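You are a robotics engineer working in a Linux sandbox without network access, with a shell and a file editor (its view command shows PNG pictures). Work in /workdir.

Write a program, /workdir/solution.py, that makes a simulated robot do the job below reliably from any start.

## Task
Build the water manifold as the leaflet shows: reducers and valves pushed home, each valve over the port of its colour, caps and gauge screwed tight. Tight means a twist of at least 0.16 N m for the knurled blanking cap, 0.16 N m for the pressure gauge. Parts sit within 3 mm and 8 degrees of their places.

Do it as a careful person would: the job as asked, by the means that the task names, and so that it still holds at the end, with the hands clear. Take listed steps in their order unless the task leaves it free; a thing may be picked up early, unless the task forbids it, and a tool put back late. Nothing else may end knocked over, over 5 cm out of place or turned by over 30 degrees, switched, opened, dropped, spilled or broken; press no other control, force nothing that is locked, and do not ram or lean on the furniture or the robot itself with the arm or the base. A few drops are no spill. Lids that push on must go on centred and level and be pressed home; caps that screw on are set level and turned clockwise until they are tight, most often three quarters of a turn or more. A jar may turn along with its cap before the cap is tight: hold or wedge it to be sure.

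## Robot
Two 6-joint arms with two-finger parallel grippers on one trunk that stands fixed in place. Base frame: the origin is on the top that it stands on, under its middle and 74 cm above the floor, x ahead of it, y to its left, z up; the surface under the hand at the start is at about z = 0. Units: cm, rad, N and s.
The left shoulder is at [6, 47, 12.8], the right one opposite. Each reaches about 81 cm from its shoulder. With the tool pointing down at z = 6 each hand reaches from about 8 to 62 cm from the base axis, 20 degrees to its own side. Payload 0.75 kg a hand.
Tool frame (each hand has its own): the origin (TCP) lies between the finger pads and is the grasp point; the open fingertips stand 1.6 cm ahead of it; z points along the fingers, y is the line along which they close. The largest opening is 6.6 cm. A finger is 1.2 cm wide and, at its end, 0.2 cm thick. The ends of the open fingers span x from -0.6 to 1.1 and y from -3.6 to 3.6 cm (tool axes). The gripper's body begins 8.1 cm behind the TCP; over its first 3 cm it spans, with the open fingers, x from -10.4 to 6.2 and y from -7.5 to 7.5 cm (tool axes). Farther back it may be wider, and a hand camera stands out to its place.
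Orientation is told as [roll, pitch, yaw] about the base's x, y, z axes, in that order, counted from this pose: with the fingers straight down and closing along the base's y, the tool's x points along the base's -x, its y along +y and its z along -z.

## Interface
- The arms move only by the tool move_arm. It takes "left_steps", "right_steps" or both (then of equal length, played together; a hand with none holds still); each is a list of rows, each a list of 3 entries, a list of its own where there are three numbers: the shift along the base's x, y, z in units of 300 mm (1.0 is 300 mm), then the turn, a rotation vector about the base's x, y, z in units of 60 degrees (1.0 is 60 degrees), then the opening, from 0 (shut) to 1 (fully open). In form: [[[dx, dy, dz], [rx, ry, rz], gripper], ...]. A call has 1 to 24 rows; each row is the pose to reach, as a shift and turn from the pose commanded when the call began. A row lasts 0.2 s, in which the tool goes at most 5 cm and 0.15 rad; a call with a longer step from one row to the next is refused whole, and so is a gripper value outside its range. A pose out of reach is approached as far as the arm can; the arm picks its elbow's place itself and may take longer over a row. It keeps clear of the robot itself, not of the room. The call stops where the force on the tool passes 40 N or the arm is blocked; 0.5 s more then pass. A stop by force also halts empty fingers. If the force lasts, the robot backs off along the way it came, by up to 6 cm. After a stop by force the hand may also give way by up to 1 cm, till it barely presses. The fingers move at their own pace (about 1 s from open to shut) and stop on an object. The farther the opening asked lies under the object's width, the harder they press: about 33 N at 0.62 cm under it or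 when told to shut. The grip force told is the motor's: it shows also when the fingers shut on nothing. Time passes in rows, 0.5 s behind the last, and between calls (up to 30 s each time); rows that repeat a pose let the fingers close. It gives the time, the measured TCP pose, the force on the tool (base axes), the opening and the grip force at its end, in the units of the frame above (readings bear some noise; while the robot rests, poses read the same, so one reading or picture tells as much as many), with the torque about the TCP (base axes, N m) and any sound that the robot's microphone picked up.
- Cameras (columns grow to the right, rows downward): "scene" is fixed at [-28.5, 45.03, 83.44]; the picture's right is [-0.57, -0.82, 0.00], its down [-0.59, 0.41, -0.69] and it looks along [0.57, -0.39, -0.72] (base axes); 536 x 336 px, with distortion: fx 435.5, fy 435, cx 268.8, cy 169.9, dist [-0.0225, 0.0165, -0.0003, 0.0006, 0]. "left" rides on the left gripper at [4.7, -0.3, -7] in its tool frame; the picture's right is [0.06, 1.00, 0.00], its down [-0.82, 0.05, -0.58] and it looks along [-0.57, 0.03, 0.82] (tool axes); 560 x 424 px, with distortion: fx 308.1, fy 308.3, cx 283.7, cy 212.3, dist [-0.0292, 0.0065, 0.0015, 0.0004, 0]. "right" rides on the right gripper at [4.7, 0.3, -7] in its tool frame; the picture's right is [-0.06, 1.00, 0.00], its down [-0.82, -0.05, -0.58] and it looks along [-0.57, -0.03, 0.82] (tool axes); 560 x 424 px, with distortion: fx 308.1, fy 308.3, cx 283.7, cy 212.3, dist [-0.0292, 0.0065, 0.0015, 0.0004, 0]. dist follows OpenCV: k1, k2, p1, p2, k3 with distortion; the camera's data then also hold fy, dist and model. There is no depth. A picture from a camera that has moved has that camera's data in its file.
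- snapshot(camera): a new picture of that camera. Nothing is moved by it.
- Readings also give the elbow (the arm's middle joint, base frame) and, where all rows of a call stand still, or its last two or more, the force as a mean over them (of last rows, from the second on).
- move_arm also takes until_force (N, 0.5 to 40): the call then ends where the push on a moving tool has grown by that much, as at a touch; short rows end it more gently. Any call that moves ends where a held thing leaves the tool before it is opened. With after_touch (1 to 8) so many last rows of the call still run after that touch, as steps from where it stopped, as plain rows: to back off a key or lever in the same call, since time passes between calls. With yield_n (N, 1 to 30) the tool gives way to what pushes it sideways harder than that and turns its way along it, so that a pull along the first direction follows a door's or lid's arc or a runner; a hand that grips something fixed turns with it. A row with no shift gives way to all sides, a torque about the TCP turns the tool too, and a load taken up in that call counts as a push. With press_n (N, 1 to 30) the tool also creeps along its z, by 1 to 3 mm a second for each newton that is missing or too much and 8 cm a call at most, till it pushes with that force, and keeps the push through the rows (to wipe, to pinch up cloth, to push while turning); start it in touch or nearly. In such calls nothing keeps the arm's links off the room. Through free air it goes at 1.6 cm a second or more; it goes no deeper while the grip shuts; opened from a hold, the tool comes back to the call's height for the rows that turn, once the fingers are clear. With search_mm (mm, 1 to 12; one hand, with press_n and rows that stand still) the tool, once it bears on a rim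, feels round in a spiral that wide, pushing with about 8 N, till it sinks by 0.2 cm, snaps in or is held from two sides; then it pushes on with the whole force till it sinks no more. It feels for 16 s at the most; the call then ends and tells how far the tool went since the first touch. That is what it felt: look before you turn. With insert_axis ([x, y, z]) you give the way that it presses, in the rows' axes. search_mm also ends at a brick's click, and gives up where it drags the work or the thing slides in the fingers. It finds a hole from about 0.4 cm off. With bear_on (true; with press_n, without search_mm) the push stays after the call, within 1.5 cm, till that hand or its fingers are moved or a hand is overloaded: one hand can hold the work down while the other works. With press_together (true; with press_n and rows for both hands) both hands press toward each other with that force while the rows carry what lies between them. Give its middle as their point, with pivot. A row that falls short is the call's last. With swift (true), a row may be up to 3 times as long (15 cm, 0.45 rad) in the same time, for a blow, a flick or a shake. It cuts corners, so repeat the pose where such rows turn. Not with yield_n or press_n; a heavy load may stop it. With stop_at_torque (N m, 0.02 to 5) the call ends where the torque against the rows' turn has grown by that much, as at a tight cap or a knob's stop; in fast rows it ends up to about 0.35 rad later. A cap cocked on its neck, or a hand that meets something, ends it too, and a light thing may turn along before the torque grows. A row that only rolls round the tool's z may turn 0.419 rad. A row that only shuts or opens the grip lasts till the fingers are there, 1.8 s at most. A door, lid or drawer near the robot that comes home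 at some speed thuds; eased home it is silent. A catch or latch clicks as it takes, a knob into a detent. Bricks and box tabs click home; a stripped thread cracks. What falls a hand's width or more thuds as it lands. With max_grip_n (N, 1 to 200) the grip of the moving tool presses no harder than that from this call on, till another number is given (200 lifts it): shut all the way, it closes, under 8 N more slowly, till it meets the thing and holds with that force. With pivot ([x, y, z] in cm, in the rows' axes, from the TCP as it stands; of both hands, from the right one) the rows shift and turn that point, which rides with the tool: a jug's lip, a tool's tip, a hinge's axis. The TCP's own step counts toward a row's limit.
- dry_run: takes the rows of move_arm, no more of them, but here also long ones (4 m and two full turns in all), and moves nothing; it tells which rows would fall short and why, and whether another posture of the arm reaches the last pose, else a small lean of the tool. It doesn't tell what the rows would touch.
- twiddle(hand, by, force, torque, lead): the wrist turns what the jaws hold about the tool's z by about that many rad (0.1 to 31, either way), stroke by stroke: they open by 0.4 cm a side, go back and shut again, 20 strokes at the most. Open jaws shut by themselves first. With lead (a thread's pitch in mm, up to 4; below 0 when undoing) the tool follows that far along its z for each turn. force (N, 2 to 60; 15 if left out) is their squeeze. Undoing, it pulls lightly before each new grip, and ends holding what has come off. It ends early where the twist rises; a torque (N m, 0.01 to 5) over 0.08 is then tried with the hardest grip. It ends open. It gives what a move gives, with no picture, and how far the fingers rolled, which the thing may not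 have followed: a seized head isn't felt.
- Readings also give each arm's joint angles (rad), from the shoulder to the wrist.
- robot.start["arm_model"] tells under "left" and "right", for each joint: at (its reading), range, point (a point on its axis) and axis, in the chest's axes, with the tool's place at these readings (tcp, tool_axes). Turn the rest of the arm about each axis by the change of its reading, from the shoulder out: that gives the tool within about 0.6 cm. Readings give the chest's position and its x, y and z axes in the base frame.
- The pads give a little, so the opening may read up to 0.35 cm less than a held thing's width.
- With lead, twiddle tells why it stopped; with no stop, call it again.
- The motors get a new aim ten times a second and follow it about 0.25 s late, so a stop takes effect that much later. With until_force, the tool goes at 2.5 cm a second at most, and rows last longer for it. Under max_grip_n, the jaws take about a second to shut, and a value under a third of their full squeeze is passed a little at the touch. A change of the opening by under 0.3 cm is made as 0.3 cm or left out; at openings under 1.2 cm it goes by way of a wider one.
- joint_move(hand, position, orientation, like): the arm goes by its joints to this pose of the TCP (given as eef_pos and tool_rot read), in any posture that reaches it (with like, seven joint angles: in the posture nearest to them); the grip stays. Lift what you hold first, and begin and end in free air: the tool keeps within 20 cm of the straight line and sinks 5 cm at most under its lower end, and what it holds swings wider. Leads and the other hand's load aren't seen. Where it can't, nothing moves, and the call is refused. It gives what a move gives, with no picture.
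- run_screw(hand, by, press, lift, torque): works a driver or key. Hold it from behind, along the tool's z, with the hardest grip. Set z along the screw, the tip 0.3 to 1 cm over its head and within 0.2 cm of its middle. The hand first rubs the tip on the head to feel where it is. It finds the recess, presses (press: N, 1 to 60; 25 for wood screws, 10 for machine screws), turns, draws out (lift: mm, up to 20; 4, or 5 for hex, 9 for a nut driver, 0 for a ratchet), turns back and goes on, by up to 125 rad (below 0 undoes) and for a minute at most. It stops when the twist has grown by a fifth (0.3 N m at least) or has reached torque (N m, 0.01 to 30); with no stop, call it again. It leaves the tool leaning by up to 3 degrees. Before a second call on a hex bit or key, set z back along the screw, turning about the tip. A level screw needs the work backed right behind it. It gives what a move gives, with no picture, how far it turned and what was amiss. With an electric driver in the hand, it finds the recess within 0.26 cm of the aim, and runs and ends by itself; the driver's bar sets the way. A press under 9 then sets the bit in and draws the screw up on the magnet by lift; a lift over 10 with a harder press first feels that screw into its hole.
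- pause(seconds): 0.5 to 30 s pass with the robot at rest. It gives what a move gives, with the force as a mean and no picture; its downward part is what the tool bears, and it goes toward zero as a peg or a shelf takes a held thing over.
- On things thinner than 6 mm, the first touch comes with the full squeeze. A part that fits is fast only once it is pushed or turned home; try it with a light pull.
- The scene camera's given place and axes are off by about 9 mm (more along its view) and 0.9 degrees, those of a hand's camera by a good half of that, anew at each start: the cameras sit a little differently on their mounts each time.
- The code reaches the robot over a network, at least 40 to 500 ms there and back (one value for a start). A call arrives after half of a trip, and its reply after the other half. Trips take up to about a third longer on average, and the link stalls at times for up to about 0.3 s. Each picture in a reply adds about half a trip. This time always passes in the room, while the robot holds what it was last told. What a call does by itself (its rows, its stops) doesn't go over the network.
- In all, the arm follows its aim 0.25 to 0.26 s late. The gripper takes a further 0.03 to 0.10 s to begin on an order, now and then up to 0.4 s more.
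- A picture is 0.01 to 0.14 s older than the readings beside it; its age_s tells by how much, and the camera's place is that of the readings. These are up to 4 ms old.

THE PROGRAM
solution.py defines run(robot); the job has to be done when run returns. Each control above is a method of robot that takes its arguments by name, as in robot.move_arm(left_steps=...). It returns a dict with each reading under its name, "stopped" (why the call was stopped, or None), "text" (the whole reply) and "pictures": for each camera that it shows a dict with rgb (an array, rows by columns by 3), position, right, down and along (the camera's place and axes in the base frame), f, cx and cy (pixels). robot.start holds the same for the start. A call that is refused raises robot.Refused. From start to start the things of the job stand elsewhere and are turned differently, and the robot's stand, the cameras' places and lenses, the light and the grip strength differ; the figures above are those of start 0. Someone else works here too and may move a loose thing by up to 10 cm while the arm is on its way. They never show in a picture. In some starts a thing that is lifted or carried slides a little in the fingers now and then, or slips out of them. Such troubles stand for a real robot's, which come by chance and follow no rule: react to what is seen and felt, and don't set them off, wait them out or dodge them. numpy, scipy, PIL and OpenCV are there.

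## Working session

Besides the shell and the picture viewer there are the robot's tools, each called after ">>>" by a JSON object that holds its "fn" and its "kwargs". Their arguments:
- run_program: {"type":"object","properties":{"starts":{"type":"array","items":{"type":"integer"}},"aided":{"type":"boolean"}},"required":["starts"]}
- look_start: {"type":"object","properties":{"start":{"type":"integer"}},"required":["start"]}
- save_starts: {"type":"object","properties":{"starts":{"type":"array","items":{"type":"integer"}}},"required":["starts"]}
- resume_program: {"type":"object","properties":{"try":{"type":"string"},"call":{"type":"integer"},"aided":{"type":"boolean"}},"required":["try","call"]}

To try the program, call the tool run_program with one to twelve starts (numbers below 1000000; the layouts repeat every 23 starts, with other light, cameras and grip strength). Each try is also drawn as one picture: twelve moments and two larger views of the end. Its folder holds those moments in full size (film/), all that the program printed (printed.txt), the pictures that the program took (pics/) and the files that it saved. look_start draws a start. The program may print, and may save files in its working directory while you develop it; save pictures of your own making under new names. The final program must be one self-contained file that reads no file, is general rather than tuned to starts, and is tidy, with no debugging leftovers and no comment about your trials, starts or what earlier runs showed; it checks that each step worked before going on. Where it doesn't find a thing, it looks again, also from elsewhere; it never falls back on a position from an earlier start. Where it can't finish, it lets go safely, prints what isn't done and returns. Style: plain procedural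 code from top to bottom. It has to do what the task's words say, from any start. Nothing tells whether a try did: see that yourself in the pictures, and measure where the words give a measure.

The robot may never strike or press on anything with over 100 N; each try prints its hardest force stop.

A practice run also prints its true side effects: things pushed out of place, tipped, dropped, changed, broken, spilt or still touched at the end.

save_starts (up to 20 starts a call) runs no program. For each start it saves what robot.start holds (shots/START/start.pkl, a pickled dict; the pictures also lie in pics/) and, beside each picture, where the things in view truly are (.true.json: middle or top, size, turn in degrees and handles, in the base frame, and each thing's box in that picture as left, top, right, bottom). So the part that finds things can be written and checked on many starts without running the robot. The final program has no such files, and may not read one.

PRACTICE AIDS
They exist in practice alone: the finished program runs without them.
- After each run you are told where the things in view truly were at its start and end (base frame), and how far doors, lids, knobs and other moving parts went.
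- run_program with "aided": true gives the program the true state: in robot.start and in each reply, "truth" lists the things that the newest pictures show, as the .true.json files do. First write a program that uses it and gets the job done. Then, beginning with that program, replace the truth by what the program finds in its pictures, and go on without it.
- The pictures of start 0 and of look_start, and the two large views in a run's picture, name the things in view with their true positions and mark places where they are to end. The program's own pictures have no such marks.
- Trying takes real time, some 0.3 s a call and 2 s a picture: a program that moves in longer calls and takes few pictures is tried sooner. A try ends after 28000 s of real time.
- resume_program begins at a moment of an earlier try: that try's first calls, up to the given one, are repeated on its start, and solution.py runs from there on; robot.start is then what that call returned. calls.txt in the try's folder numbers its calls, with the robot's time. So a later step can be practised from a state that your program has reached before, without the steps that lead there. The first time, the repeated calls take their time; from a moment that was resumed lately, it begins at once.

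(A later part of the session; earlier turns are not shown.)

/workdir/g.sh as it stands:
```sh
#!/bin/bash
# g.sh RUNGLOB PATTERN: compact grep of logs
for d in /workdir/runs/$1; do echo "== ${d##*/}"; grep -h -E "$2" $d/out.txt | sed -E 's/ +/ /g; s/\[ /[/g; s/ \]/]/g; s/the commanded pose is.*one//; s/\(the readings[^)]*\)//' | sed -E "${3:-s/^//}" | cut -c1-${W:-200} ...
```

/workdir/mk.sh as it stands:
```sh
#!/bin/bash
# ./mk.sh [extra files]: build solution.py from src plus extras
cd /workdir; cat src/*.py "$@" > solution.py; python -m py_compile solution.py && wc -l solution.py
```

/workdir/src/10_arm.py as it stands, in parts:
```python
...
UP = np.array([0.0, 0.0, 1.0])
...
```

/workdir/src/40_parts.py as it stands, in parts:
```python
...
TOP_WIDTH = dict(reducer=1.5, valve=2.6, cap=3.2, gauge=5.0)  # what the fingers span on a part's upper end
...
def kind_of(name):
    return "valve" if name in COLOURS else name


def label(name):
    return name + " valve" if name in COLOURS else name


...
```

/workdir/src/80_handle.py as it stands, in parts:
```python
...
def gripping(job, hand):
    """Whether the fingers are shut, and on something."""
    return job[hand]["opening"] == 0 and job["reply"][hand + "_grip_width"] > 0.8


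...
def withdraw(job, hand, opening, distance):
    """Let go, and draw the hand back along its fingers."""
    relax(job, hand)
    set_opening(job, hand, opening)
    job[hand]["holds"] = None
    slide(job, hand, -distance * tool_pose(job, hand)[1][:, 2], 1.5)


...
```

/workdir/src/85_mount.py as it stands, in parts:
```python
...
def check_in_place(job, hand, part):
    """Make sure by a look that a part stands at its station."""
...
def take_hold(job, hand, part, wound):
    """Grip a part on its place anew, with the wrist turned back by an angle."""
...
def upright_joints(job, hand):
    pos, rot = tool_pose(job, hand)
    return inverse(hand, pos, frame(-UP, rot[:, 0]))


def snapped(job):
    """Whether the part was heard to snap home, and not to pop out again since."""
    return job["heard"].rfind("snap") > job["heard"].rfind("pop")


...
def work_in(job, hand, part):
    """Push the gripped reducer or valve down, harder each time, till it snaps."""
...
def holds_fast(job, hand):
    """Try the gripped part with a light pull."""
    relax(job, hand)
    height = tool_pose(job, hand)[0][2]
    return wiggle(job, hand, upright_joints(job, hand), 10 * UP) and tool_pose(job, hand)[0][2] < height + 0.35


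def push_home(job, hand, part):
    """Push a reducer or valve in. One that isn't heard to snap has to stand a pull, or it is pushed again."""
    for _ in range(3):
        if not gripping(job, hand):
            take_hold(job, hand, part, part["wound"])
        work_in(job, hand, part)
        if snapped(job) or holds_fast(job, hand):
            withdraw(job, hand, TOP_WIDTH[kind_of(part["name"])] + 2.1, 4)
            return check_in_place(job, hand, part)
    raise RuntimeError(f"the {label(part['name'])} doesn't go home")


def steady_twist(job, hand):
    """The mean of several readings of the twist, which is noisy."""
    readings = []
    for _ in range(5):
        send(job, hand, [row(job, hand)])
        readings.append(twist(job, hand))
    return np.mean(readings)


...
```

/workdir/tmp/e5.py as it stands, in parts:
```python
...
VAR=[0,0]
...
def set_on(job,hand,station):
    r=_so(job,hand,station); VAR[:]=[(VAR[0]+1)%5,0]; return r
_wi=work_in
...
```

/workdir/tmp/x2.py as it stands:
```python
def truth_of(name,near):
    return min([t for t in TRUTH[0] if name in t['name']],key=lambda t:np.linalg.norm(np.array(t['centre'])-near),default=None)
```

```bash
cd /workdir; W=170 ./g.sh '047*' 'PUSH|reply: [^N]|!!' 's/^ ?([0-9]+) [0-9.]+ /\1 /; s/tcp \[[^ ]+ [^ ]+ ([^ ]+)\] z \[[^]]*\] q5 [^ ]+/z \1/; s/PUSH //' | grep -v " END .*(8.7\| END .*(13.2"
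```

```text
== 047_start51
131 light v3 reducer blue left z 11.63 F [0 1 8] tw -0.01 w 1.34 | (8.8, 1, -79.0) heard 
133 press22 v3 reducer blue left z 10.76 F [-4 6 25] tw -0.12 w 1.36 snap | (8.7, 0, -80.0) heard snap
134 work v3 reducer blue left z 10.76 F [-4 6 25] tw -0.12 w 1.36 snap | (8.7, 0, -80.0) heard snap
207 light v4 reducer green left z 11.26 F [-5 6 9] tw -0.07 w 1.26 snap | (8.7, 0, -86.0) heard snap
207 !! push_home RuntimeError('forced')
207 !! mount RuntimeError('forced')
254 work v4 reducer green left z 10.84 F [-1 3 6] tw -0.14 w 1.33 | (8.7, 0, -86.0) heard snap
321 work v0 reducer yellow left z 10.72 F [1 -2 11] tw -0.18 w 1.34 snap | (8.7, 0, -124.0) heard snap
374 deaf v1 reducer red right z 10.6 F [6 12 16] tw -0.21 w 1.34 snap | (8.7, 0, -70.0) heard snap
375 work v1 reducer red right z 10.6 F [6 12 16] tw -0.21 w 1.34 snap | (8.7, 0, -70.0) heard 
378 pull False rise 2.55 v1 reducer red right z 13.15 F [6 12 3] tw 0.03 w 1.34 pop | (11.2, 7, -65.0) heard pop
382 work v1 reducer red right z 10.71 F [-5 -12 10] tw -0.14 w 1.36 snap | (8.7, 1, -58.0) heard popsnap
441 light v2 blue blue left z 15.59 F [3 -2 6] tw -0.16 w 2.53 | (13.2, 1, -96.0) heard snap
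442 work v2 blue blue left z 15.59 F [3 -2 6] tw -0.16 w 2.53 | (13.2, 1, -96.0) heard snap
496 light v3 green green left z 15.76 F [-2 4 7] tw -0.19 w 2.55 | (13.2, 1, -91.0) heard snap
497 work v3 green green left z 15.76 F [-2 4 7] tw -0.19 w 2.55 | (13.2, 1, -91.0) heard snap
549 light v4 yellow yellow left z 15.76 F [0 1 8] tw -0.17 w 2.53 | (13.2, 2, -92.0) heard snap
549 !! push_home RuntimeError('forced')
549 !! mount RuntimeError('forced')
593 work v4 yellow yellow left z 15.93 F [-5 13 14] tw -0.19 w 2.53 | (13.2, 0, -94.0) heard snap
637 work v0 red red left z 15.61 F [2 -3 14] tw -0.26 w 2.55 snap | (13.2, 1, -92.0) heard snap
== 047_start52
105 light v3 reducer blue left z 10.93 F [-3 4 5] tw -0.12 w 1.35 | (8.7, 0, -80.0) heard snap
106 work v3 reducer blue left z 10.93 F [-3 4 5] tw -0.12 w 1.35 | (8.7, 0, -80.0) heard snap
173 light v4 reducer green left z 11.31 F [-4 6 7] tw -0.06 w 1.35 | (8.8, 1, -101.0) heard 
173 !! push_home RuntimeError('forced')
173 !! mount RuntimeError('forced')
220 work v4 reducer green left z 10.69 F [-3 3 11] tw -0.27 w 1.35 snap | (8.7, 0, -102.0) heard snap
260 work v0 reducer yellow right z 10.81 F [-6 -8 5] tw -0.17 w 1.35 snap | (8.7, 0, -78.0) heard snap
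314 deaf v1 reducer red right z 10.71 F [-3 -4 12] tw -0.28 w 1.35 snap | (8.7, 0, -87.0) heard snap
315 work v1 reducer red right z 10.71 F [-3 -4 12] tw -0.28 w 1.35 snap | (8.7, 0, -87.0) heard 
318 pull True rise 0.23 v1 reducer red right z 10.94 F [5 8 0] tw -0.21 w 1.35 | (8.7, 0, -87.0) heard 
362 light v2 blue blue left z 15.75 F [0 1 5] tw -0.18 w 2.55 | (13.2, 0, -96.0) heard snap
363 work v2 blue blue left z 15.75 F [0 1 5] tw -0.18 w 2.55 | (13.2, 0, -96.0) heard snap
428 light v3 green green left z 15.71 F [0 4 6] tw -0.17 w 2.55 | (13.2, 1, -95.0) heard snap
429 work v3 green green left z 15.71 F [0 4 6] tw -0.17 w 2.55 | (13.2, 1, -95.0) heard snap
483 light v4 yellow yellow left z 15.62 F [5 -9 12] tw -0.22 w 2.55 snap | (13.2, 2, -96.0) heard snap
483 !! push_home RuntimeError('forced')
483 !! mount RuntimeError('forced')
527 work v4 yellow yellow left z 15.88 F [-4 9 11] tw -0.22 w 2.55 | (13.2, 0, -99.0) heard snap
599 work v0 red red right z 15.64 F [3 6 15] tw -0.27 w 2.55 snap | (13.2, 1, -91.0) heard snap
== 047_start53
106 work v0 reducer blue left z 10.71 F [-2 2 16] tw -0.19 w 1.36 snap | (8.7, 0, -101.0) heard snap
184 deaf v1 reducer green left z 10.71 F [0 -1 6] tw -0.16 w 1.36 snap | (8.7, 0, -81.0) heard snap
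185 work v1 reducer green left z 10.71 F [0 -1 6] tw -0.16 w 1.36 snap | (8.7, 0, -81.0) heard 
188 pull False rise 1.59 v1 reducer green left z 12.3 F [2 -1 0] tw -0.03 w 1.36 pop | (10.3, 5, -83.0) heard pop
191 work v1 reducer green left z 10.73 F [-1 2 13] tw -0.24 w 1.36 snap | (8.7, 0, -82.0) heard popsnap
259 light v2 reducer yellow right z 11.24 F [2 5 7] tw -0.18 w 1.36 | (8.7, 0, -98.0) heard snap
260 work v2 reducer yellow right z 11.24 F [2 5 7] tw -0.18 w 1.36 | (8.7, 0, -98.0) heard snap
309 light v3 reducer red right z 11.73 F [-3 -2 11] tw -0.06 w 1.36 | (8.8, 1, -78.0) heard 
311 press22 v3 reducer red right z 10.74 F [-4 -7 27] tw -0.04 w 1.36 snap | (8.7, 0, -79.0) heard snap
312 work v3 reducer red right z 10.74 F [-4 -7 27] tw -0.04 w 1.36 snap | (8.7, 0, -79.0) heard snap
374 light v4 blue blue left z 15.61 F [2 -3 8] tw -0.13 w 2.55 | (13.2, 1, -90.0) heard snap
374 !! push_home RuntimeError('forced')
374 !! mount RuntimeError('forced')
422 work v4 blue blue left z 15.96 F [-2 2 14] tw -0.18 w 2.55 | (13.2, 1, -91.0) heard snap
470 work v0 green green left z 15.68 F [3 -4 12] tw -0.26 w 2.55 snap | (13.2, 1, -94.0) heard snap
514 deaf v1 yellow yellow left z 15.58 F [-3 10 9] tw -0.22 w 2.55 snap | (13.2, 0, -91.0) heard snap
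515 work v1 yellow yellow left z 15.58 F [-3 10 9] tw -0.22 w 2.55 snap | (13.2, 0, -91.0) heard 
517 reply: stopped in row 11 (left hand): the force on the tool passed its limit at 40 N ; 
518 pull False rise 0.06 v1 yellow yellow left z 15.64 F [-3 5 1] tw 0.22 w 2.55 | (13.3, 1, -89.0) heard 
525 reply: stopped in row 3 (left hand): the force on the tool passed its limit at 40 N ; 
526 work v1 yellow yellow left z 15.31 F [-8 18 -4] tw -0.19 w 2.58 | (13.2, 0, -88.0) heard 
529 pull False rise 1.49 v1 yellow yellow left z 16.8 F [-3 7 0] tw -0.04 w 2.55 pop | (14.6, 1, -88.0) heard pop
532 work v1 yellow yellow left z 15.37 F [-1 3 14] tw -0.25 w 2.55 snap | (13.2, 0, -89.0) heard popsnap
598 light v2 red red right z 16.02 F [2 0 10] tw -0.16 w 2.55 | (13.2, 2, -92.0) heard snap
599 work v2 red red right z 16.02 F [2 0 10] tw -0.16 w 2.55 | (13.2, 2, -92.0) heard snap
== 047_start54
106 light v4 reducer blue left z 11.34 F [-3 3 10] tw -0.02 w 1.35 | (8.8, 2, -63.0) heard 
106 !! push_home RuntimeError('forced')
106 !! mount RuntimeError('forced')
151 work v4 reducer blue left z 10.69 F [3 -1 16] tw -0.24 w 1.35 snap | (8.7, 0, -60.0) heard snap
218 work v0 reducer green left z 10.71 F [3 -4 19] tw -0.32 w 1.36 snap | (8.7, 0, -62.0) heard snap
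289 deaf v1 reducer yellow left z 10.95 F [2 -5 11] tw -0.09 w 1.35 snap | (8.7, 0, -137.0) heard snap
290 work v1 reducer yellow left z 10.95 F [2 -5 11] tw -0.09 w 1.35 snap | (8.7, 0, -137.0) heard 
293 pull True rise 0.23 v1 reducer yellow left z 11.18 F [5 -8 -2] tw -0.16 w 1.35 | (8.7, 0, -137.0) heard 
341 light v2 reducer red right z 10.94 F [-6 -14 0] tw -0.15 w 1.35 | (8.7, 0, -103.0) heard snap
342 work v2 reducer red right z 10.94 F [-6 -14 0] tw -0.15 w 1.35 | (8.7, 0, -103.0) heard snap
408 light v3 blue blue left z 15.8 F [1 0 4] tw -0.13 w 2.54 | (13.2, 0, -92.0) heard snap
409 work v3 blue blue left z 15.8 F [1 0 4] tw -0.13 w 2.54 | (13.2, 0, -92.0) heard snap
459 light v4 green green left z 15.92 F [-1 1 4] tw -0.21 w 2.54 | (13.2, 0, -92.0) heard snap
459 !! push_home RuntimeError('forced')
459 !! mount RuntimeError('forced')
505 work v4 green green left z 15.97 F [2 -4 15] tw -0.30 w 2.54 | (13.2, 0, -94.0) heard snap
553 work v0 yellow yellow left z 15.27 F [-1 0 12] tw -0.22 w 2.55 snap | (13.2, 1, -92.0) heard snap
600 deaf v1 red red left z 15.84 F [-2 4 0] tw -0.13 w 2.54 snap | (13.3, 2, -91.0) heard snap
601 work v1 red red left z 15.84 F [-2 4 0] tw -0.13 w 2.54 snap | (13.3, 2, -91.0) heard 
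604 pull True rise 0.26 v1 red red left z 16.1 F [9 -18 2] tw -0.16 w 2.55 | (13.6, 1, -91.0) heard 
611 END v1 red red left z 21.63 F [-2 5 -7] tw 0.00 w 6.60 | (13.6, 1, -91.0) heard 
== 047_start55
106 deaf v1 reducer blue left z 10.72 F [5 -7 14] tw -0.12 w 1.36 snap | (8.7, 0, -78.0) heard snap
107 work v1 reducer blue left z 10.72 F [5 -7 14] tw -0.12 w 1.36 snap | (8.7, 0, -78.0) heard 
110 pull True rise 0.22 v1 reducer blue left z 10.94 F [4 -7 -4] tw -0.15 w 1.36 | (8.7, 0, -78.0) heard 
194 light v2 reducer green left z 11.39 F [-1 2 9] tw -0.02 w 1.36 | (8.8, 0, -101.0) heard 
195 work v2 reducer green left z 11.39 F [-1 2 9] tw -0.02 w 1.36 | (8.8, 0, -101.0) heard 
198 pull False rise 1.22 v2 reducer green left z 12.61 F [0 1 0] tw -0.05 w 1.36 | (10.0, 4, -104.0) heard 
203 work v2 reducer green left z 10.75 F [-4 7 9] tw -0.30 w 1.33 snap | (8.7, 0, -110.0) heard snap
248 light v3 reducer yellow right z 11.31 F [-4 -6 7] tw -0.04 w 1.36 | (8.8, 1, -82.0) heard 
250 press22 v3 reducer yellow right z 10.78 F [-6 -13 25] tw -0.25 w 1.36 snap | (8.7, 0, -82.0) heard snap
251 work v3 reducer yellow right z 10.78 F [-6 -13 25] tw -0.25 w 1.36 snap | (8.7, 0, -82.0) heard snap
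296 light v4 reducer red right z 11.44 F [-1 -3 8] tw -0.02 w 1.36 | (8.8, 0, -78.0) heard 
296 !! push_home RuntimeError('forced')
296 !! mount RuntimeError('forced')
343 work v4 reducer red right z 10.78 F [2 4 15] tw -0.25 w 1.36 snap | (8.7, 0, -85.0) heard snap
408 work v0 blue blue left z 15.6 F [0 0 16] tw -0.17 w 2.54 snap | (13.2, 0, -91.0) heard snap
462 deaf v1 green green left z 15.8 F [-3 8 12] tw -0.19 w 2.54 snap | (13.2, 0, -91.0) heard snap
463 work v1 green green left z 15.8 F [-3 8 12] tw -0.19 w 2.54 snap | (13.2, 0, -91.0) heard 
466 pull True rise 0.26 v1 green green left z 16.06 F [2 -1 -3] tw -0.10 w 2.54 | (13.5, 0, -92.0) heard 
473 END v1 green green left z 21.19 F [2 -2 -6] tw -0.03 w 6.59 | (13.5, 0, -92.0) heard 
520 light v2 yellow yellow left z 15.74 F [-2 6 1] tw -0.18 w 2.54 | (13.2, 1, -95.0) heard snap
521 work v2 yellow yellow left z 15.74 F [-2 6 1] tw -0.18 w 2.54 | (13.2, 1, -95.0) heard snap
586 light v3 red red right z 15.86 F [-2 -1 5] tw -0.19 w 2.54 | (13.2, 0, -95.0) heard snap
587 work v3 red red right z 15.86 F [-2 -1 5] tw -0.19 w 2.54 | (13.2, 0, -95.0) heard snap
== 047_start61
134 deaf v1 reducer blue left z 10.94 F [2 -4 5] tw -0.26 w 1.35 snap | (8.7, 0, -87.0) heard snap
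135 work v1 reducer blue left z 10.94 F [2 -4 5] tw -0.26 w 1.35 snap | (8.7, 0, -87.0) heard 
138 pull True rise 0.13 v1 reducer blue left z 11.06 F [2 1 0] tw -0.19 w 1.31 | (8.7, 0, -87.0) heard 
188 light v2 reducer green left z 11.4 F [-3 6 9] tw -0.10 w 1.35 | (8.8, 0, -102.0) heard 
189 work v2 reducer green left z 11.4 F [-3 6 9] tw -0.10 w 1.35 | (8.8, 0, -102.0) heard 
192 pull False rise 0.67 v2 reducer green left z 12.08 F [1 1 0] tw -0.07 w 1.37 | (9.5, 2, -102.0) heard 
196 work v2 reducer green left z 10.68 F [1 1 14] tw -0.29 w 1.35 snap | (8.7, 0, -96.0) heard snap
257 light v3 reducer yellow left z 11.56 F [0 2 14] tw -0.11 w 1.37 | (8.8, 1, -99.0) heard 
259 press22 v3 reducer yellow left z 10.7 F [-2 10 26] tw -0.23 w 1.37 snap | (8.7, 0, -101.0) heard snap
260 work v3 reducer yellow left z 10.7 F [-2 10 26] tw -0.23 w 1.37 snap | (8.7, 0, -101.0) heard snap
310 light v4 reducer red right z 10.94 F [-2 -9 2] tw -0.18 w 1.35 | (8.7, 0, -81.0) heard snap
310 !! push_home RuntimeError('forced')
310 !! mount RuntimeError('forced')
356 work v4 reducer red right z 10.85 F [0 2 6] tw -0.21 w 1.35 | (8.7, 0, -81.0) heard snap
373 reply: stopped in row 6 (right hand): the held thing left the tool; 
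373 !! settle RuntimeError('the right arm was stopped: stopped in row 6 (right hand): the held thing left the tool; ')
373 !! pick RuntimeError('the right arm was stopped: stopped in row 6 (right hand): the held thing left the tool; ')
373 !! fetch RuntimeError('the right arm was stopped: stopped in row 6 (right hand): the held thing left the tool; ')
373 !! mount RuntimeError('the right arm was stopped: stopped in row 6 (right hand): the held thing left the tool; ')
446 work v0 blue blue left z 15.75 F [3 -4 11] tw -0.23 w 2.55 snap | (13.2, 2, -92.0) heard snap
494 deaf v1 green green left z 15.76 F [2 -4 21] tw -0.26 w 2.55 snap | (13.2, 0, -92.0) heard snap
495 work v1 green green left z 15.76 F [2 -4 21] tw -0.26 w 2.55 snap | (13.2, 0, -92.0) heard 
498 pull True rise 0.16 v1 green green left z 15.91 F [1 0 -5] tw -0.16 w 2.55 | (13.4, 0, -93.0) heard 
505 END v1 green green left z 21.41 F [0 0 -8] tw 0.01 w 6.59 | (13.4, 0, -93.0) heard 
586 light v2 yellow yellow left z 15.94 F [0 1 7] tw -0.18 w 2.55 | (13.2, 1, -91.0) heard snap
587 work v2 yellow yellow left z 15.94 F [0 1 7] tw -0.18 w 2.55 | (13.2, 1, -91.0) heard snap
629 light v3 red red left z 15.8 F [4 -10 14] tw -0.21 w 2.55 | (13.2, 0, -90.0) heard snap
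630 work v3 red red left z 15.8 F [4 -10 14] tw -0.21 w 2.55 | (13.2, 0, -90.0) heard snap
```

```bash
cd /workdir && python - <<'EOF'
p='src/85_mount.py'; s=open(p).read()
a=s.index('def push_home('); b=s.index('def steady_twist(')
s=s[:a]+'''def push_home(job, hand, part):
    """Push a reducer or valve in. One that isn't heard to snap has to stand a pull, and is pushed once more."""
    fast = False
    for _ in range(4):
        if not gripping(job, hand):
            take_hold(job, hand, part, part["wound"])
        work_in(job, hand, part)
        if fast or snapped(job):
            withdraw(job, hand, TOP_WIDTH[kind_of(part["name"])] + 2.1, 4)
            return check_in_place(job, hand, part)
        fast = holds_fast(job, hand)
    raise RuntimeError(f"the {label(part['name'])} doesn't go home")


'''+s[b:]
s=s.replace("upright_joints(job, hand), 10 * UP) and","upright_joints(job, hand), 8 * UP) and")
open(p,'w').write(s)
p='tmp/e5.py'; s=open(p).read()
s=s.replace("VAR[:]=[(VAR[0]+1)%5,0]","VAR[:]=[1 if VAR[0]!=1 or job['mounted'][-1]['name']!='reducer' else 2,0]")
open(p,'w').write(s)
EOF
sed -n 100,215p src/85_mount.py; ./mk.sh tmp/dev.py tmp/x2.py tmp/e5.py; python -c "import solution"; rm -f out.txt
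```

```text
def set_on(job, hand, station):
    """Set the held part onto its place, where it stays in the fingers."""
    part = dict(seated_part(job, job[hand]["holds"]["name"], station), hand=hand)
    job["heard"] = ""
    part["pose"][0][:2] = enter(job, hand, station)[:2]
    part["wound"] = SIDE[hand] * joints(job, hand)[5]
    job["mounted"].append(part)
    job[hand]["holds"] = None
    return part


def view_from_above(job, hand, part, aside=0):
    top = part["pose"][0] + SHAPES[kind_of(part["name"])][-1][1] * UP
    set_opening(job, hand, FULL_OPENING)
    travel(job, hand, within_reach(hand, (top + [-1.5, aside * SIDE[hand], 6], TOOL_DOWN), top))
    return look(job, hand)


def check_in_place(job, hand, part):
    """Make sure by a look that a part stands at its station."""
    for aside in (0, 2.5, -2.5):
        pose, sureness = locate_mounted(view_from_above(job, hand, part, aside), part)
        if sureness > SURE:
            part["pose"][0][:2] = pose[0][:2]
            return
    job["mounted"].pop()
    raise RuntimeError(f"the {label(part['name'])} isn't on its place")


def take_hold(job, hand, part, wound):
    """Grip a part on its place anew, with the wrist turned back by an angle."""
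    kind = kind_of(part["name"])
    width, pos = TOP_WIDTH[kind], part["pose"][0] + GRIP_HEIGHT[kind] * UP
    relax(job, hand)
    set_opening(job, hand, width + 1.6)
    at, rot = tool_pose(job, hand)
    if np.linalg.norm(at - pos) > 2:
        travel(job, hand, (pos + 3.5 * UP, wound_back(hand, pos, wound)))
    else:
        if at[2] < pos[2] - 0.3 or np.linalg.norm((at - pos)[:2]) > 0.4:
            settle(job, hand, pos, frame(-UP, rot[:, 0]), 0.25)
        roll(job, hand, SIDE[hand] * joints(job, hand)[5] - wound, 0.4)
    settle(job, hand, pos, wound_back(hand, pos, wound))
    if not grip(job, hand, width):
        withdraw(job, hand, width + 1.6, 4)
        check_in_place(job, hand, part)
        raise RuntimeError(f"the {hand} hand missed the {label(part['name'])} on its place")


def upright_joints(job, hand):
    pos, rot = tool_pose(job, hand)
    return inverse(hand, pos, frame(-UP, rot[:, 0]))


def snapped(job):
    """Whether the part was heard to snap home, and not to pop out again since."""
    return job["heard"].rfind("snap") > job["heard"].rfind("pop")


def wiggle(job, hand, q, force):
    """Push or pull on the gripped part while turning it to and fro, so that it can't jam; False if stopped."""
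    ramp = [pushing(job, hand, q, share * force) for share in (0.4, 0.7)]
    return strain(job, hand, ramp + [pushing(job, hand, q, force, angle) for angle in WIGGLE] + ramp[:1])


def work_in(job, hand, part):
    """Push the gripped reducer or valve down, harder each time, till it snaps."""
    pos, rot = forward(hand, upright_joints(job, hand))
    lowest = part["pose"][0][2] + GRIP_HEIGHT[kind_of(part["name"])] - 0.6
    for force in (13, 16, 19, 22):
        q = inverse(hand, np.r_[pos[:2], max(tool_pose(job, hand)[0][2] - 0.5, lowest)], rot)
        if not wiggle(job, hand, q, -force * UP) or snapped(job):
            return
    for force in (22, 25, 28):
        rows = [row(job, hand, spin=angle * roll_axis(job, hand)) for angle in WIGGLE]
        if send(job, hand, rows, press_n=force)["stopped"] or snapped(job):
            return


def holds_fast(job, hand):
    """Try the gripped part with a light pull."""
    relax(job, hand)
    height = tool_pose(job, hand)[0][2]
    return wiggle(job, hand, upright_joints(job, hand), 8 * UP) and tool_pose(job, hand)[0][2] < height + 0.35


def push_home(job, hand, part):
    """Push a reducer or valve in. One that isn't heard to snap has to stand a pull, and is pushed once more."""
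    fast = False
    for _ in range(4):
        if not gripping(job, hand):
            take_hold(job, hand, part, part["wound"])
        work_in(job, hand, part)
        if fast or snapped(job):
            withdraw(job, hand, TOP_WIDTH[kind_of(part["name"])] + 2.1, 4)
            return check_in_place(job, hand, part)
        fast = holds_fast(job, hand)
    raise RuntimeError(f"the {label(part['name'])} doesn't go home")


def steady_twist(job, hand):
    """The mean of several readings of the twist, which is noisy."""
    readings = []
    for _ in range(5):
        send(job, hand, [row(job, hand)])
        readings.append(twist(job, hand))
    return np.mean(readings)


def turn_till_snug(job, hand):
    """Turn the gripped cap or gauge on as far as the wrist goes; tells whether it has come up against its seat.

    The hand bears down meanwhile, as a valve that turns along with its cap would otherwise ride up on its reducer.
    """
2013 solution.py
```

>>> {"fn": "run_program", "kwargs": {"starts": [56,57,58], "aided": true}}

```text
start 56: the program ran to its end; ended at 1210 s after 586 calls; force stops 2, the hardest at 41 N; side effects: none; picture: runs/048_start56/film.png
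truly, at the start (base frame, cm): copper reducer middle [30.7, 48.0, 1.1], turned 130.0 degrees; blue valve middle [45.0, -3.0, 1.2], turned 157.0 degrees; knurled blanking cap middle [43.5, 27.9, 0.8], turned -72.0 degrees; copper reducer middle [25.1, 30.3, 1.1], turned 84.0 degrees; green valve middle [17.3, -17.6, 1.3], turned -1.0 degrees; knurled blanking cap middle [35.7, 20.2, 0.8], turned -68.0 degrees; copper reducer middle [10.4, 32.7, 1.1], turned -135.0 degrees; yellow valve middle [27.7, -24.0, 1.2], turned 64.0 degrees; knurled blanking cap middle [35.9, -13.3, 0.8], turned 168.0 degrees; copper reducer middle [32.6, 31.5, 1.1], turned -25.0 degrees; red valve middle [2.3, -17.0, 1.2], turned 138.0 degrees; knurled blanking cap middle [36.3, -24.0, 0.8], turned -150.0 degrees; pressure gauge middle [30.6, -3.4, 1.6], turned -160.0 degrees; sink trap carton middle [63.0, -41.0, 5.0], turned -97.0 degrees
truly, at the end (base frame, cm): copper reducer middle [23.0, 11.0, 8.7], turned -59.0 degrees; blue valve middle [22.3, 18.1, 13.2], turned -95.0 degrees; knurled blanking cap middle [43.5, 27.9, 0.8], turned -72.0 degrees; copper reducer middle [23.0, 4.0, 8.7], turned -97.0 degrees; green valve middle [22.3, 11.1, 13.2], turned -98.0 degrees; knurled blanking cap middle [35.7, 20.2, 0.8], turned -68.0 degrees; copper reducer middle [23.0, 18.0, 8.7], turned -59.0 degrees; yellow valve middle [22.3, 4.0, 13.2], turned -95.0 degrees; knurled blanking cap middle [35.9, -13.3, 0.8], turned 168.0 degrees; copper reducer middle [23.0, -3.0, 8.7], turned -95.0 degrees; red valve middle [22.3, -2.9, 13.2], turned -93.0 degrees; knurled blanking cap middle [36.3, -24.0, 0.8], turned -150.0 degrees; pressure gauge middle [30.6, -3.4, 1.6], turned -160.0 degrees
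the manifold is built

start 57: the program ran to its end; ended at 1400 s after 667 calls; force stops 3, the hardest at 43 N; side effects: none; picture: runs/048_start57/film.png
truly, at the start (base frame, cm): copper reducer middle [35.4, -4.2, 1.1], turned 135.0 degrees; blue valve middle [31.3, -24.2, 1.2], turned -140.0 degrees; knurled blanking cap middle [21.6, 22.7, 0.8], turned 161.0 degrees; copper reducer middle [3.0, 13.1, 1.1], turned 127.0 degrees; green valve middle [7.7, -10.7, 1.2], turned 165.0 degrees; knurled blanking cap middle [10.7, 6.3, 0.8], turned 122.0 degrees; copper reducer middle [35.1, 20.1, 1.1], turned 74.0 degrees; yellow valve middle [38.5, -44.4, 1.2], turned 42.0 degrees; knurled blanking cap middle [28.7, -36.3, 0.8], turned -26.0 degrees; copper reducer middle [29.0, 23.4, 1.1], turned 111.0 degrees; red valve middle [3.6, -22.3, 1.2], turned -57.0 degrees; knurled blanking cap middle [20.8, -31.5, 0.8], turned -70.0 degrees; pressure gauge middle [11.0, -1.8, 1.6], turned 64.0 degrees; leaflet middle [55.8, -14.4, 13.3], turned -84.0 degrees
truly, at the end (base frame, cm): copper reducer middle [23.0, 8.0, 8.7], turned -103.0 degrees; blue valve middle [22.4, 8.1, 13.2], turned -102.0 degrees; knurled blanking cap middle [21.6, 22.7, 0.8], turned 161.0 degrees; copper reducer middle [23.0, 1.0, 8.7], turned -81.0 degrees; green valve middle [22.3, 1.0, 13.2], turned -92.0 degrees; knurled blanking cap middle [10.7, 6.3, 0.8], turned 122.0 degrees; copper reducer middle [23.0, -13.0, 8.7], turned -80.0 degrees; yellow valve middle [22.3, -5.9, 13.2], turned -102.0 degrees; knurled blanking cap middle [28.7, -36.3, 0.8], turned -26.0 degrees; copper reducer middle [23.0, -6.0, 8.7], turned -81.0 degrees; red valve middle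 [22.3, -13.0, 13.2], turned -91.0 degrees; knurled blanking cap middle [20.8, -31.5, 0.8], turned -70.0 degrees; pressure gauge middle [11.0, -1.8, 1.6], turned 64.0 degrees; leaflet middle [55.8, -14.4, 13.3], turned -84.0 degrees
mishap: the yellow valve doesn't go home
the manifold is built

start 58: the program ran to its end; ended at 1296 s after 595 calls; force stops 0; side effects: none; picture: runs/048_start58/film.png
truly, at the start (base frame, cm): copper reducer middle [43.1, 31.1, 1.1], turned 95.0 degrees; blue valve middle [39.4, -0.9, 1.2], turned -71.0 degrees; knurled blanking cap middle [44.2, 16.6, 0.8], turned 9.0 degrees; copper reducer middle [50.7, 23.8, 1.1], turned -90.0 degrees; green valve middle [49.3, -25.5, 1.2], turned 32.0 degrees; knurled blanking cap middle [6.2, 30.3, 0.8], turned -127.0 degrees; copper reducer middle [28.7, 31.2, 1.1], turned -97.0 degrees; yellow valve middle [30.0, -24.4, 1.2], turned -55.0 degrees; knurled blanking cap middle [49.7, -36.9, 0.8], turned 166.0 degrees; copper reducer middle [15.6, 24.1, 1.1], turned 138.0 degrees; red valve middle [38.2, -10.0, 1.2], turned 165.0 degrees; knurled blanking cap middle [21.4, -22.1, 0.8], turned 65.0 degrees; pressure gauge middle [39.1, -23.8, 1.6], turned -107.0 degrees; sink trap carton middle [68.0, -41.0, 5.0], turned -97.0 degrees
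truly, at the end (base frame, cm): copper reducer middle [28.0, -3.0, 8.7], turned -77.0 degrees; blue valve middle [27.3, 18.0, 13.2], turned -94.0 degrees; knurled blanking cap middle [44.2, 16.6, 0.8], turned 9.0 degrees; copper reducer middle [28.0, 4.0, 8.7], turned -103.0 degrees; green valve middle [27.3, 11.1, 13.2], turned -100.0 degrees; knurled blanking cap middle [13.7, 12.1, 0.8], turned -126.0 degrees; copper reducer middle [28.0, 11.0, 8.7], turned -125.0 degrees; yellow valve middle [27.3, 3.9, 13.2], turned -85.0 degrees; knurled blanking cap middle [49.7, -36.9, 0.8], turned 166.0 degrees; copper reducer middle [28.0, 18.0, 8.7], turned -102.0 degrees; red valve middle [27.3, -3.0, 13.2], turned -93.0 degrees; knurled blanking cap middle [21.4, -22.1, 0.8], turned 65.0 degrees; pressure gauge middle [39.1, -23.8, 1.6], turned -107.0 degrees
the manifold is built
```

```bash
cd /workdir; W=150 ./g.sh '048*' 'PUSH|reply: [^N]|!!' 's/^ ?([0-9]+) [0-9.]+ /\1 /; s/tcp \[[^ ]+ [^ ]+ ([^ ]+)\] z \[[^]]*\] q5 [^ ]+/z \1/; s/PUSH //' | grep -v " END .*(8.7\| END .*(13.2\| deaf \|heard snap$"
```

```text
== 048_start56
145 work v1 reducer blue left z 11.06 F [2 -3 6] tw -0.16 w 1.36 snap | (8.7, 0, -59.0) heard 
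148 pull True rise 0.03 v1 reducer blue left z 11.09 F [4 -7 -2] tw -0.18 w 1.36 | (8.7, 0, -59.0) heard 
155 reply: stopped in row 8 (left hand): the force on the tool passed its limit at 40 N ; 
156 work v1 reducer blue left z 10.84 F [2 -4 4] tw 0.19 w 1.36 | (8.7, 0, -59.0) heard 
219 light v2 reducer green left z 11.45 F [-1 3 13] tw 0.04 w 1.36 | (8.8, 0, -56.0) heard 
220 work v2 reducer green left z 11.45 F [-1 3 13] tw 0.04 w 1.36 | (8.8, 0, -56.0) heard 
223 pull False rise 0.89 v2 reducer green left z 12.34 F [1 0 0] tw -0.05 w 1.36 | (9.6, 3, -58.0) heard 
278 work v1 reducer yellow right z 10.78 F [-5 -13 7] tw -0.18 w 1.33 snap | (8.7, 0, -97.0) heard 
281 pull True rise 0.05 v1 reducer yellow right z 10.83 F [8 24 0] tw -0.07 w 1.33 | (8.7, 0, -97.0) heard 
288 reply: stopped in row 13 (right hand): the force on the tool passed its limit at 41 N ; 
289 work v1 reducer yellow right z 10.73 F [4 8 4] tw 0.13 w 1.36 | (8.7, 0, -97.0) heard 
339 light v2 reducer red right z 11.23 F [-2 -4 4] tw -0.07 w 1.36 | (8.8, 0, -100.0) heard 
340 work v2 reducer red right z 11.23 F [-2 -4 4] tw -0.07 w 1.36 | (8.8, 0, -100.0) heard 
343 pull False rise 1.08 v2 reducer red right z 12.31 F [1 4 0] tw -0.06 w 1.36 | (9.9, 2, -99.0) heard 
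400 work v1 blue blue left z 15.77 F [2 -1 18] tw -0.19 w 2.55 snap | (13.2, 0, -93.0) heard 
403 pull True rise 0.19 v1 blue blue left z 15.96 F [3 -2 -1] tw -0.11 w 2.55 | (13.4, 0, -93.0) heard 
411 work v1 blue blue left z 15.73 F [0 1 36] tw -0.20 w 2.55 | (13.2, 0, -95.0) heard 
456 work v1 green green left z 15.89 F [2 -1 14] tw -0.24 w 2.55 snap | (13.2, 1, -92.0) heard 
459 pull True rise 0.16 v1 green green left z 16.05 F [4 -6 0] tw -0.17 w 2.55 | (13.3, 1, -93.0) heard 
467 work v1 green green left z 15.78 F [0 0 36] tw -0.21 w 2.55 | (13.2, 0, -98.0) heard 
509 work v1 yellow yellow left z 15.83 F [2 -3 9] tw -0.23 w 2.55 snap | (13.2, 1, -91.0) heard 
512 pull True rise 0.21 v1 yellow yellow left z 16.04 F [0 0 -4] tw -0.20 w 2.55 | (13.5, 1, -92.0) heard 
520 work v1 yellow yellow left z 15.64 F [0 1 31] tw -0.24 w 2.55 | (13.2, 0, -95.0) heard 
571 work v1 red red left z 15.78 F [-2 10 13] tw -0.25 w 2.55 snap | (13.2, 1, -91.0) heard 
574 pull False rise 1.25 v1 red red left z 17.02 F [4 -12 3] tw -0.05 w 2.55 pop | (14.6, 2, -92.0) heard pop
577 work v1 red red left z 15.73 F [-4 15 4] tw -0.26 w 2.55 snap | (13.2, 0, -93.0) heard popsnap
== 048_start57
105 light v2 reducer blue left z 11.4 F [-2 5 11] tw 0.01 w 1.36 | (8.8, 1, -100.0) heard 
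106 work v2 reducer blue left z 11.4 F [-2 5 11] tw 0.01 w 1.36 | (8.8, 1, -100.0) heard 
109 pull False rise 0.81 v2 reducer blue left z 12.21 F [1 -5 0] tw -0.06 w 1.36 | (9.6, 3, -103.0) heard 
158 work v1 reducer green right z 10.74 F [-4 -12 7] tw -0.21 w 1.36 snap | (8.7, 0, -81.0) heard 
161 pull True rise 0.15 v1 reducer green right z 10.89 F [6 18 -1] tw -0.15 w 1.36 | (8.7, 0, -81.0) heard 
169 work v1 reducer green right z 10.75 F [0 3 35] tw -0.27 w 1.36 | (8.7, 0, -81.0) heard 
264 work v1 reducer red right z 10.8 F [1 4 14] tw -0.24 w 1.36 snap | (8.7, 0, -80.0) heard 
267 pull True rise 0.08 v1 reducer red right z 10.87 F [3 7 -1] tw -0.14 w 1.36 | (8.7, 0, -80.0) heard 
274 reply: stopped in row 11 (right hand): the force on the tool passed its limit at 43 N ; 
275 work v1 reducer red right z 10.83 F [1 2 2] tw -0.17 w 1.36 | (8.7, 0, -80.0) heard 
319 work v1 blue blue left z 15.82 F [-2 1 14] tw -0.21 w 2.55 snap | (13.2, 0, -92.0) heard 
322 pull True rise 0.14 v1 blue blue left z 15.97 F [7 -14 0] tw -0.17 w 2.55 | (13.4, 0, -93.0) heard 
330 work v1 blue blue left z 15.71 F [-2 4 30] tw -0.25 w 2.55 | (13.2, 1, -102.0) heard 
381 work v1 green green left z 15.85 F [4 -12 19] tw -0.16 w 2.55 snap | (13.2, 1, -90.0) heard 
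384 pull False rise 0.51 v1 green green left z 16.36 F [-3 5 -1] tw -0.10 w 2.55 | (13.7, 1, -90.0) heard 
388 reply: stopped in row 11 (left hand): the force on the tool passed its limit at 40 N ; 
389 work v1 green green left z 15.81 F [4 -10 3] tw -0.04 w 2.55 | (13.2, 0, -83.0) heard 
392 pull False rise 1.01 v1 green green left z 16.83 F [5 -12 1] tw -0.03 w 2.55 | (14.3, 0, -83.0) heard 
400 work v1 green green left z 15.59 F [-2 6 28] tw -0.19 w 2.55 | (13.2, 0, -90.0) heard 
403 pull False rise 1.67 v1 green green left z 17.26 F [3 -8 3] tw -0.09 w 2.55 pop | (15.0, 1, -91.0) heard pop
406 work v1 green green left z 15.63 F [-2 6 4] tw -0.21 w 2.55 snap | (13.2, 0, -92.0) heard popsnap
476 work v1 yellow yellow right z 15.72 F [-1 1 19] tw -0.23 w 2.55 snap | (13.2, 1, -92.0) heard 
479 pull False rise 0.67 v1 yellow yellow right z 16.39 F [4 6 -1] tw -0.07 w 2.55 | (13.9, 1, -92.0) heard 
486 reply: stopped in row 12 (right hand): the force on the tool passed its limit at 40 N ; 
487 work v1 yellow yellow right z 15.58 F [1 3 0] tw -0.09 w 2.55 | (13.2, 0, -96.0) heard 
490 pull False rise 0.62 v1 yellow yellow right z 16.2 F [1 4 0] tw -0.09 w 2.55 | (13.9, 0, -96.0) heard 
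498 work v1 yellow yellow right z 14.94 F [-4 -8 30] tw -0.21 w 2.55 | (13.2, 0, -99.0) heard 
501 pull False rise 0.68 v1 yellow yellow right z 15.62 F [3 8 2] tw -0.01 w 2.55 | (14.0, 1, -99.0) heard 
509 work v1 yellow yellow right z 14.23 F [-2 -1 35] tw -0.19 w 2.55 | (13.2, 0, -100.0) heard 
512 pull False rise 1.09 v1 yellow yellow right z 15.32 F [0 2 0] tw -0.06 w 2.55 | (14.3, 0, -100.0) heard 
512 !! push_home RuntimeError("the yellow valve doesn't go home")
512 !! mount RuntimeError("the yellow valve doesn't go home")
566 work v1 yellow yellow right z 14.23 F [1 4 35] tw -0.32 w 2.52 | (13.2, 0, -100.0) heard 
569 pull True rise 0.31 v1 yellow yellow right z 14.54 F [2 8 -6] tw -0.12 w 2.52 | (13.5, 0, -100.0) heard 
577 work v1 yellow yellow right z 14.01 F [-1 -1 30] tw -0.30 w 2.52 | (13.2, 0, -102.0) heard 
648 work v1 red red right z 15.76 F [1 1 27] tw -0.23 w 2.55 snap | (13.2, 0, -91.0) heard 
651 pull True rise 0.08 v1 red red right z 15.84 F [3 8 -3] tw -0.12 w 2.55 | (13.3, 0, -92.0) heard 
659 work v1 red red right z 15.43 F [-4 -5 29] tw -0.25 w 2.55 | (13.2, 0, -91.0) heard 
== 048_start58
142 work v1 reducer blue left z 10.74 F [3 -4 8] tw -0.20 w 1.36 snap | (8.7, 0, -102.0) heard 
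145 pull True rise 0.04 v1 reducer blue left z 10.78 F [7 -9 1] tw -0.16 w 1.36 | (8.7, 0, -102.0) heard 
153 work v1 reducer blue left z 10.77 F [-1 4 33] tw -0.19 w 1.36 | (8.7, 0, -102.0) heard 
272 work v1 reducer yellow right z 10.67 F [7 22 14] tw -0.21 w 1.36 snap | (8.7, 0, -100.0) heard 
275 pull False rise 1.32 v1 reducer yellow right z 12. F [9 19 4] tw -0.02 w 1.36 pop | (9.8, 2, -99.0) heard pop
277 work v1 reducer yellow right z 10.76 F [7 19 11] tw -0.15 w 1.08 snap | (8.7, 0, -103.0) heard popsnap
324 light v2 reducer red right z 11.32 F [-1 -2 8] tw 0.01 w 1.36 | (8.8, 1, -78.0) heard 
325 work v2 reducer red right z 11.32 F [-1 -2 8] tw 0.01 w 1.36 | (8.8, 1, -78.0) heard 
328 pull False rise 1.46 v2 reducer red right z 12.77 F [5 9 5] tw -0.04 w 1.36 | (10.3, 3, -77.0) heard 
375 work v1 blue blue left z 15.8 F [2 -2 19] tw -0.20 w 2.54 snap | (13.2, 0, -91.0) heard 
378 pull True rise 0.36 v1 blue blue left z 16.16 F [1 -1 -4] tw -0.14 w 2.54 | (13.5, 0, -92.0) heard 
386 work v1 blue blue left z 15.76 F [-2 2 33] tw -0.22 w 2.54 | (13.2, 1, -94.0) heard 
431 work v1 green green left z 15.58 F [6 -9 19] tw -0.21 w 2.54 snap | (13.2, 0, -91.0) heard 
434 pull True rise 0.19 v1 green green left z 15.77 F [6 -8 0] tw -0.15 w 2.54 | (13.4, 0, -92.0) heard 
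442 work v1 green green left z 15.21 F [-3 5 28] tw -0.24 w 2.54 | (13.2, 0, -100.0) heard 
496 work v1 yellow yellow left z 15.74 F [0 -1 16] tw -0.25 w 2.54 snap | (13.2, 0, -90.0) heard 
499 pull True rise 0.25 v1 yellow yellow left z 15.98 F [4 -7 -2] tw -0.17 w 2.54 | (13.4, 1, -91.0) heard 
507 work v1 yellow yellow left z 15.57 F [1 1 34] tw -0.25 w 2.54 | (13.2, 0, -85.0) heard 
581 work v1 red red right z 16.08 F [4 8 14] tw -0.24 w 2.54 snap | (13.2, 2, -91.0) heard 
584 pull False rise 1.15 v1 red red right z 17.24 F [5 8 2] tw -0.00 w 2.54 pop | (14.4, 1, -91.0) heard pop
587 work v1 red red right z 15.95 F [-1 -1 12] tw -0.25 w 2.54 snap | (13.2, 0, -93.0) heard popsnap
```

```bash
cd /workdir && ./mk.sh && cp solution.py tmp/final_v2.py && python -m pyflakes solution.py 2>/dev/null; awk 'length>125' solution.py | wc -l; grep -n "truth\|open(" solution.py
```

```text
1881 solution.py
0
```

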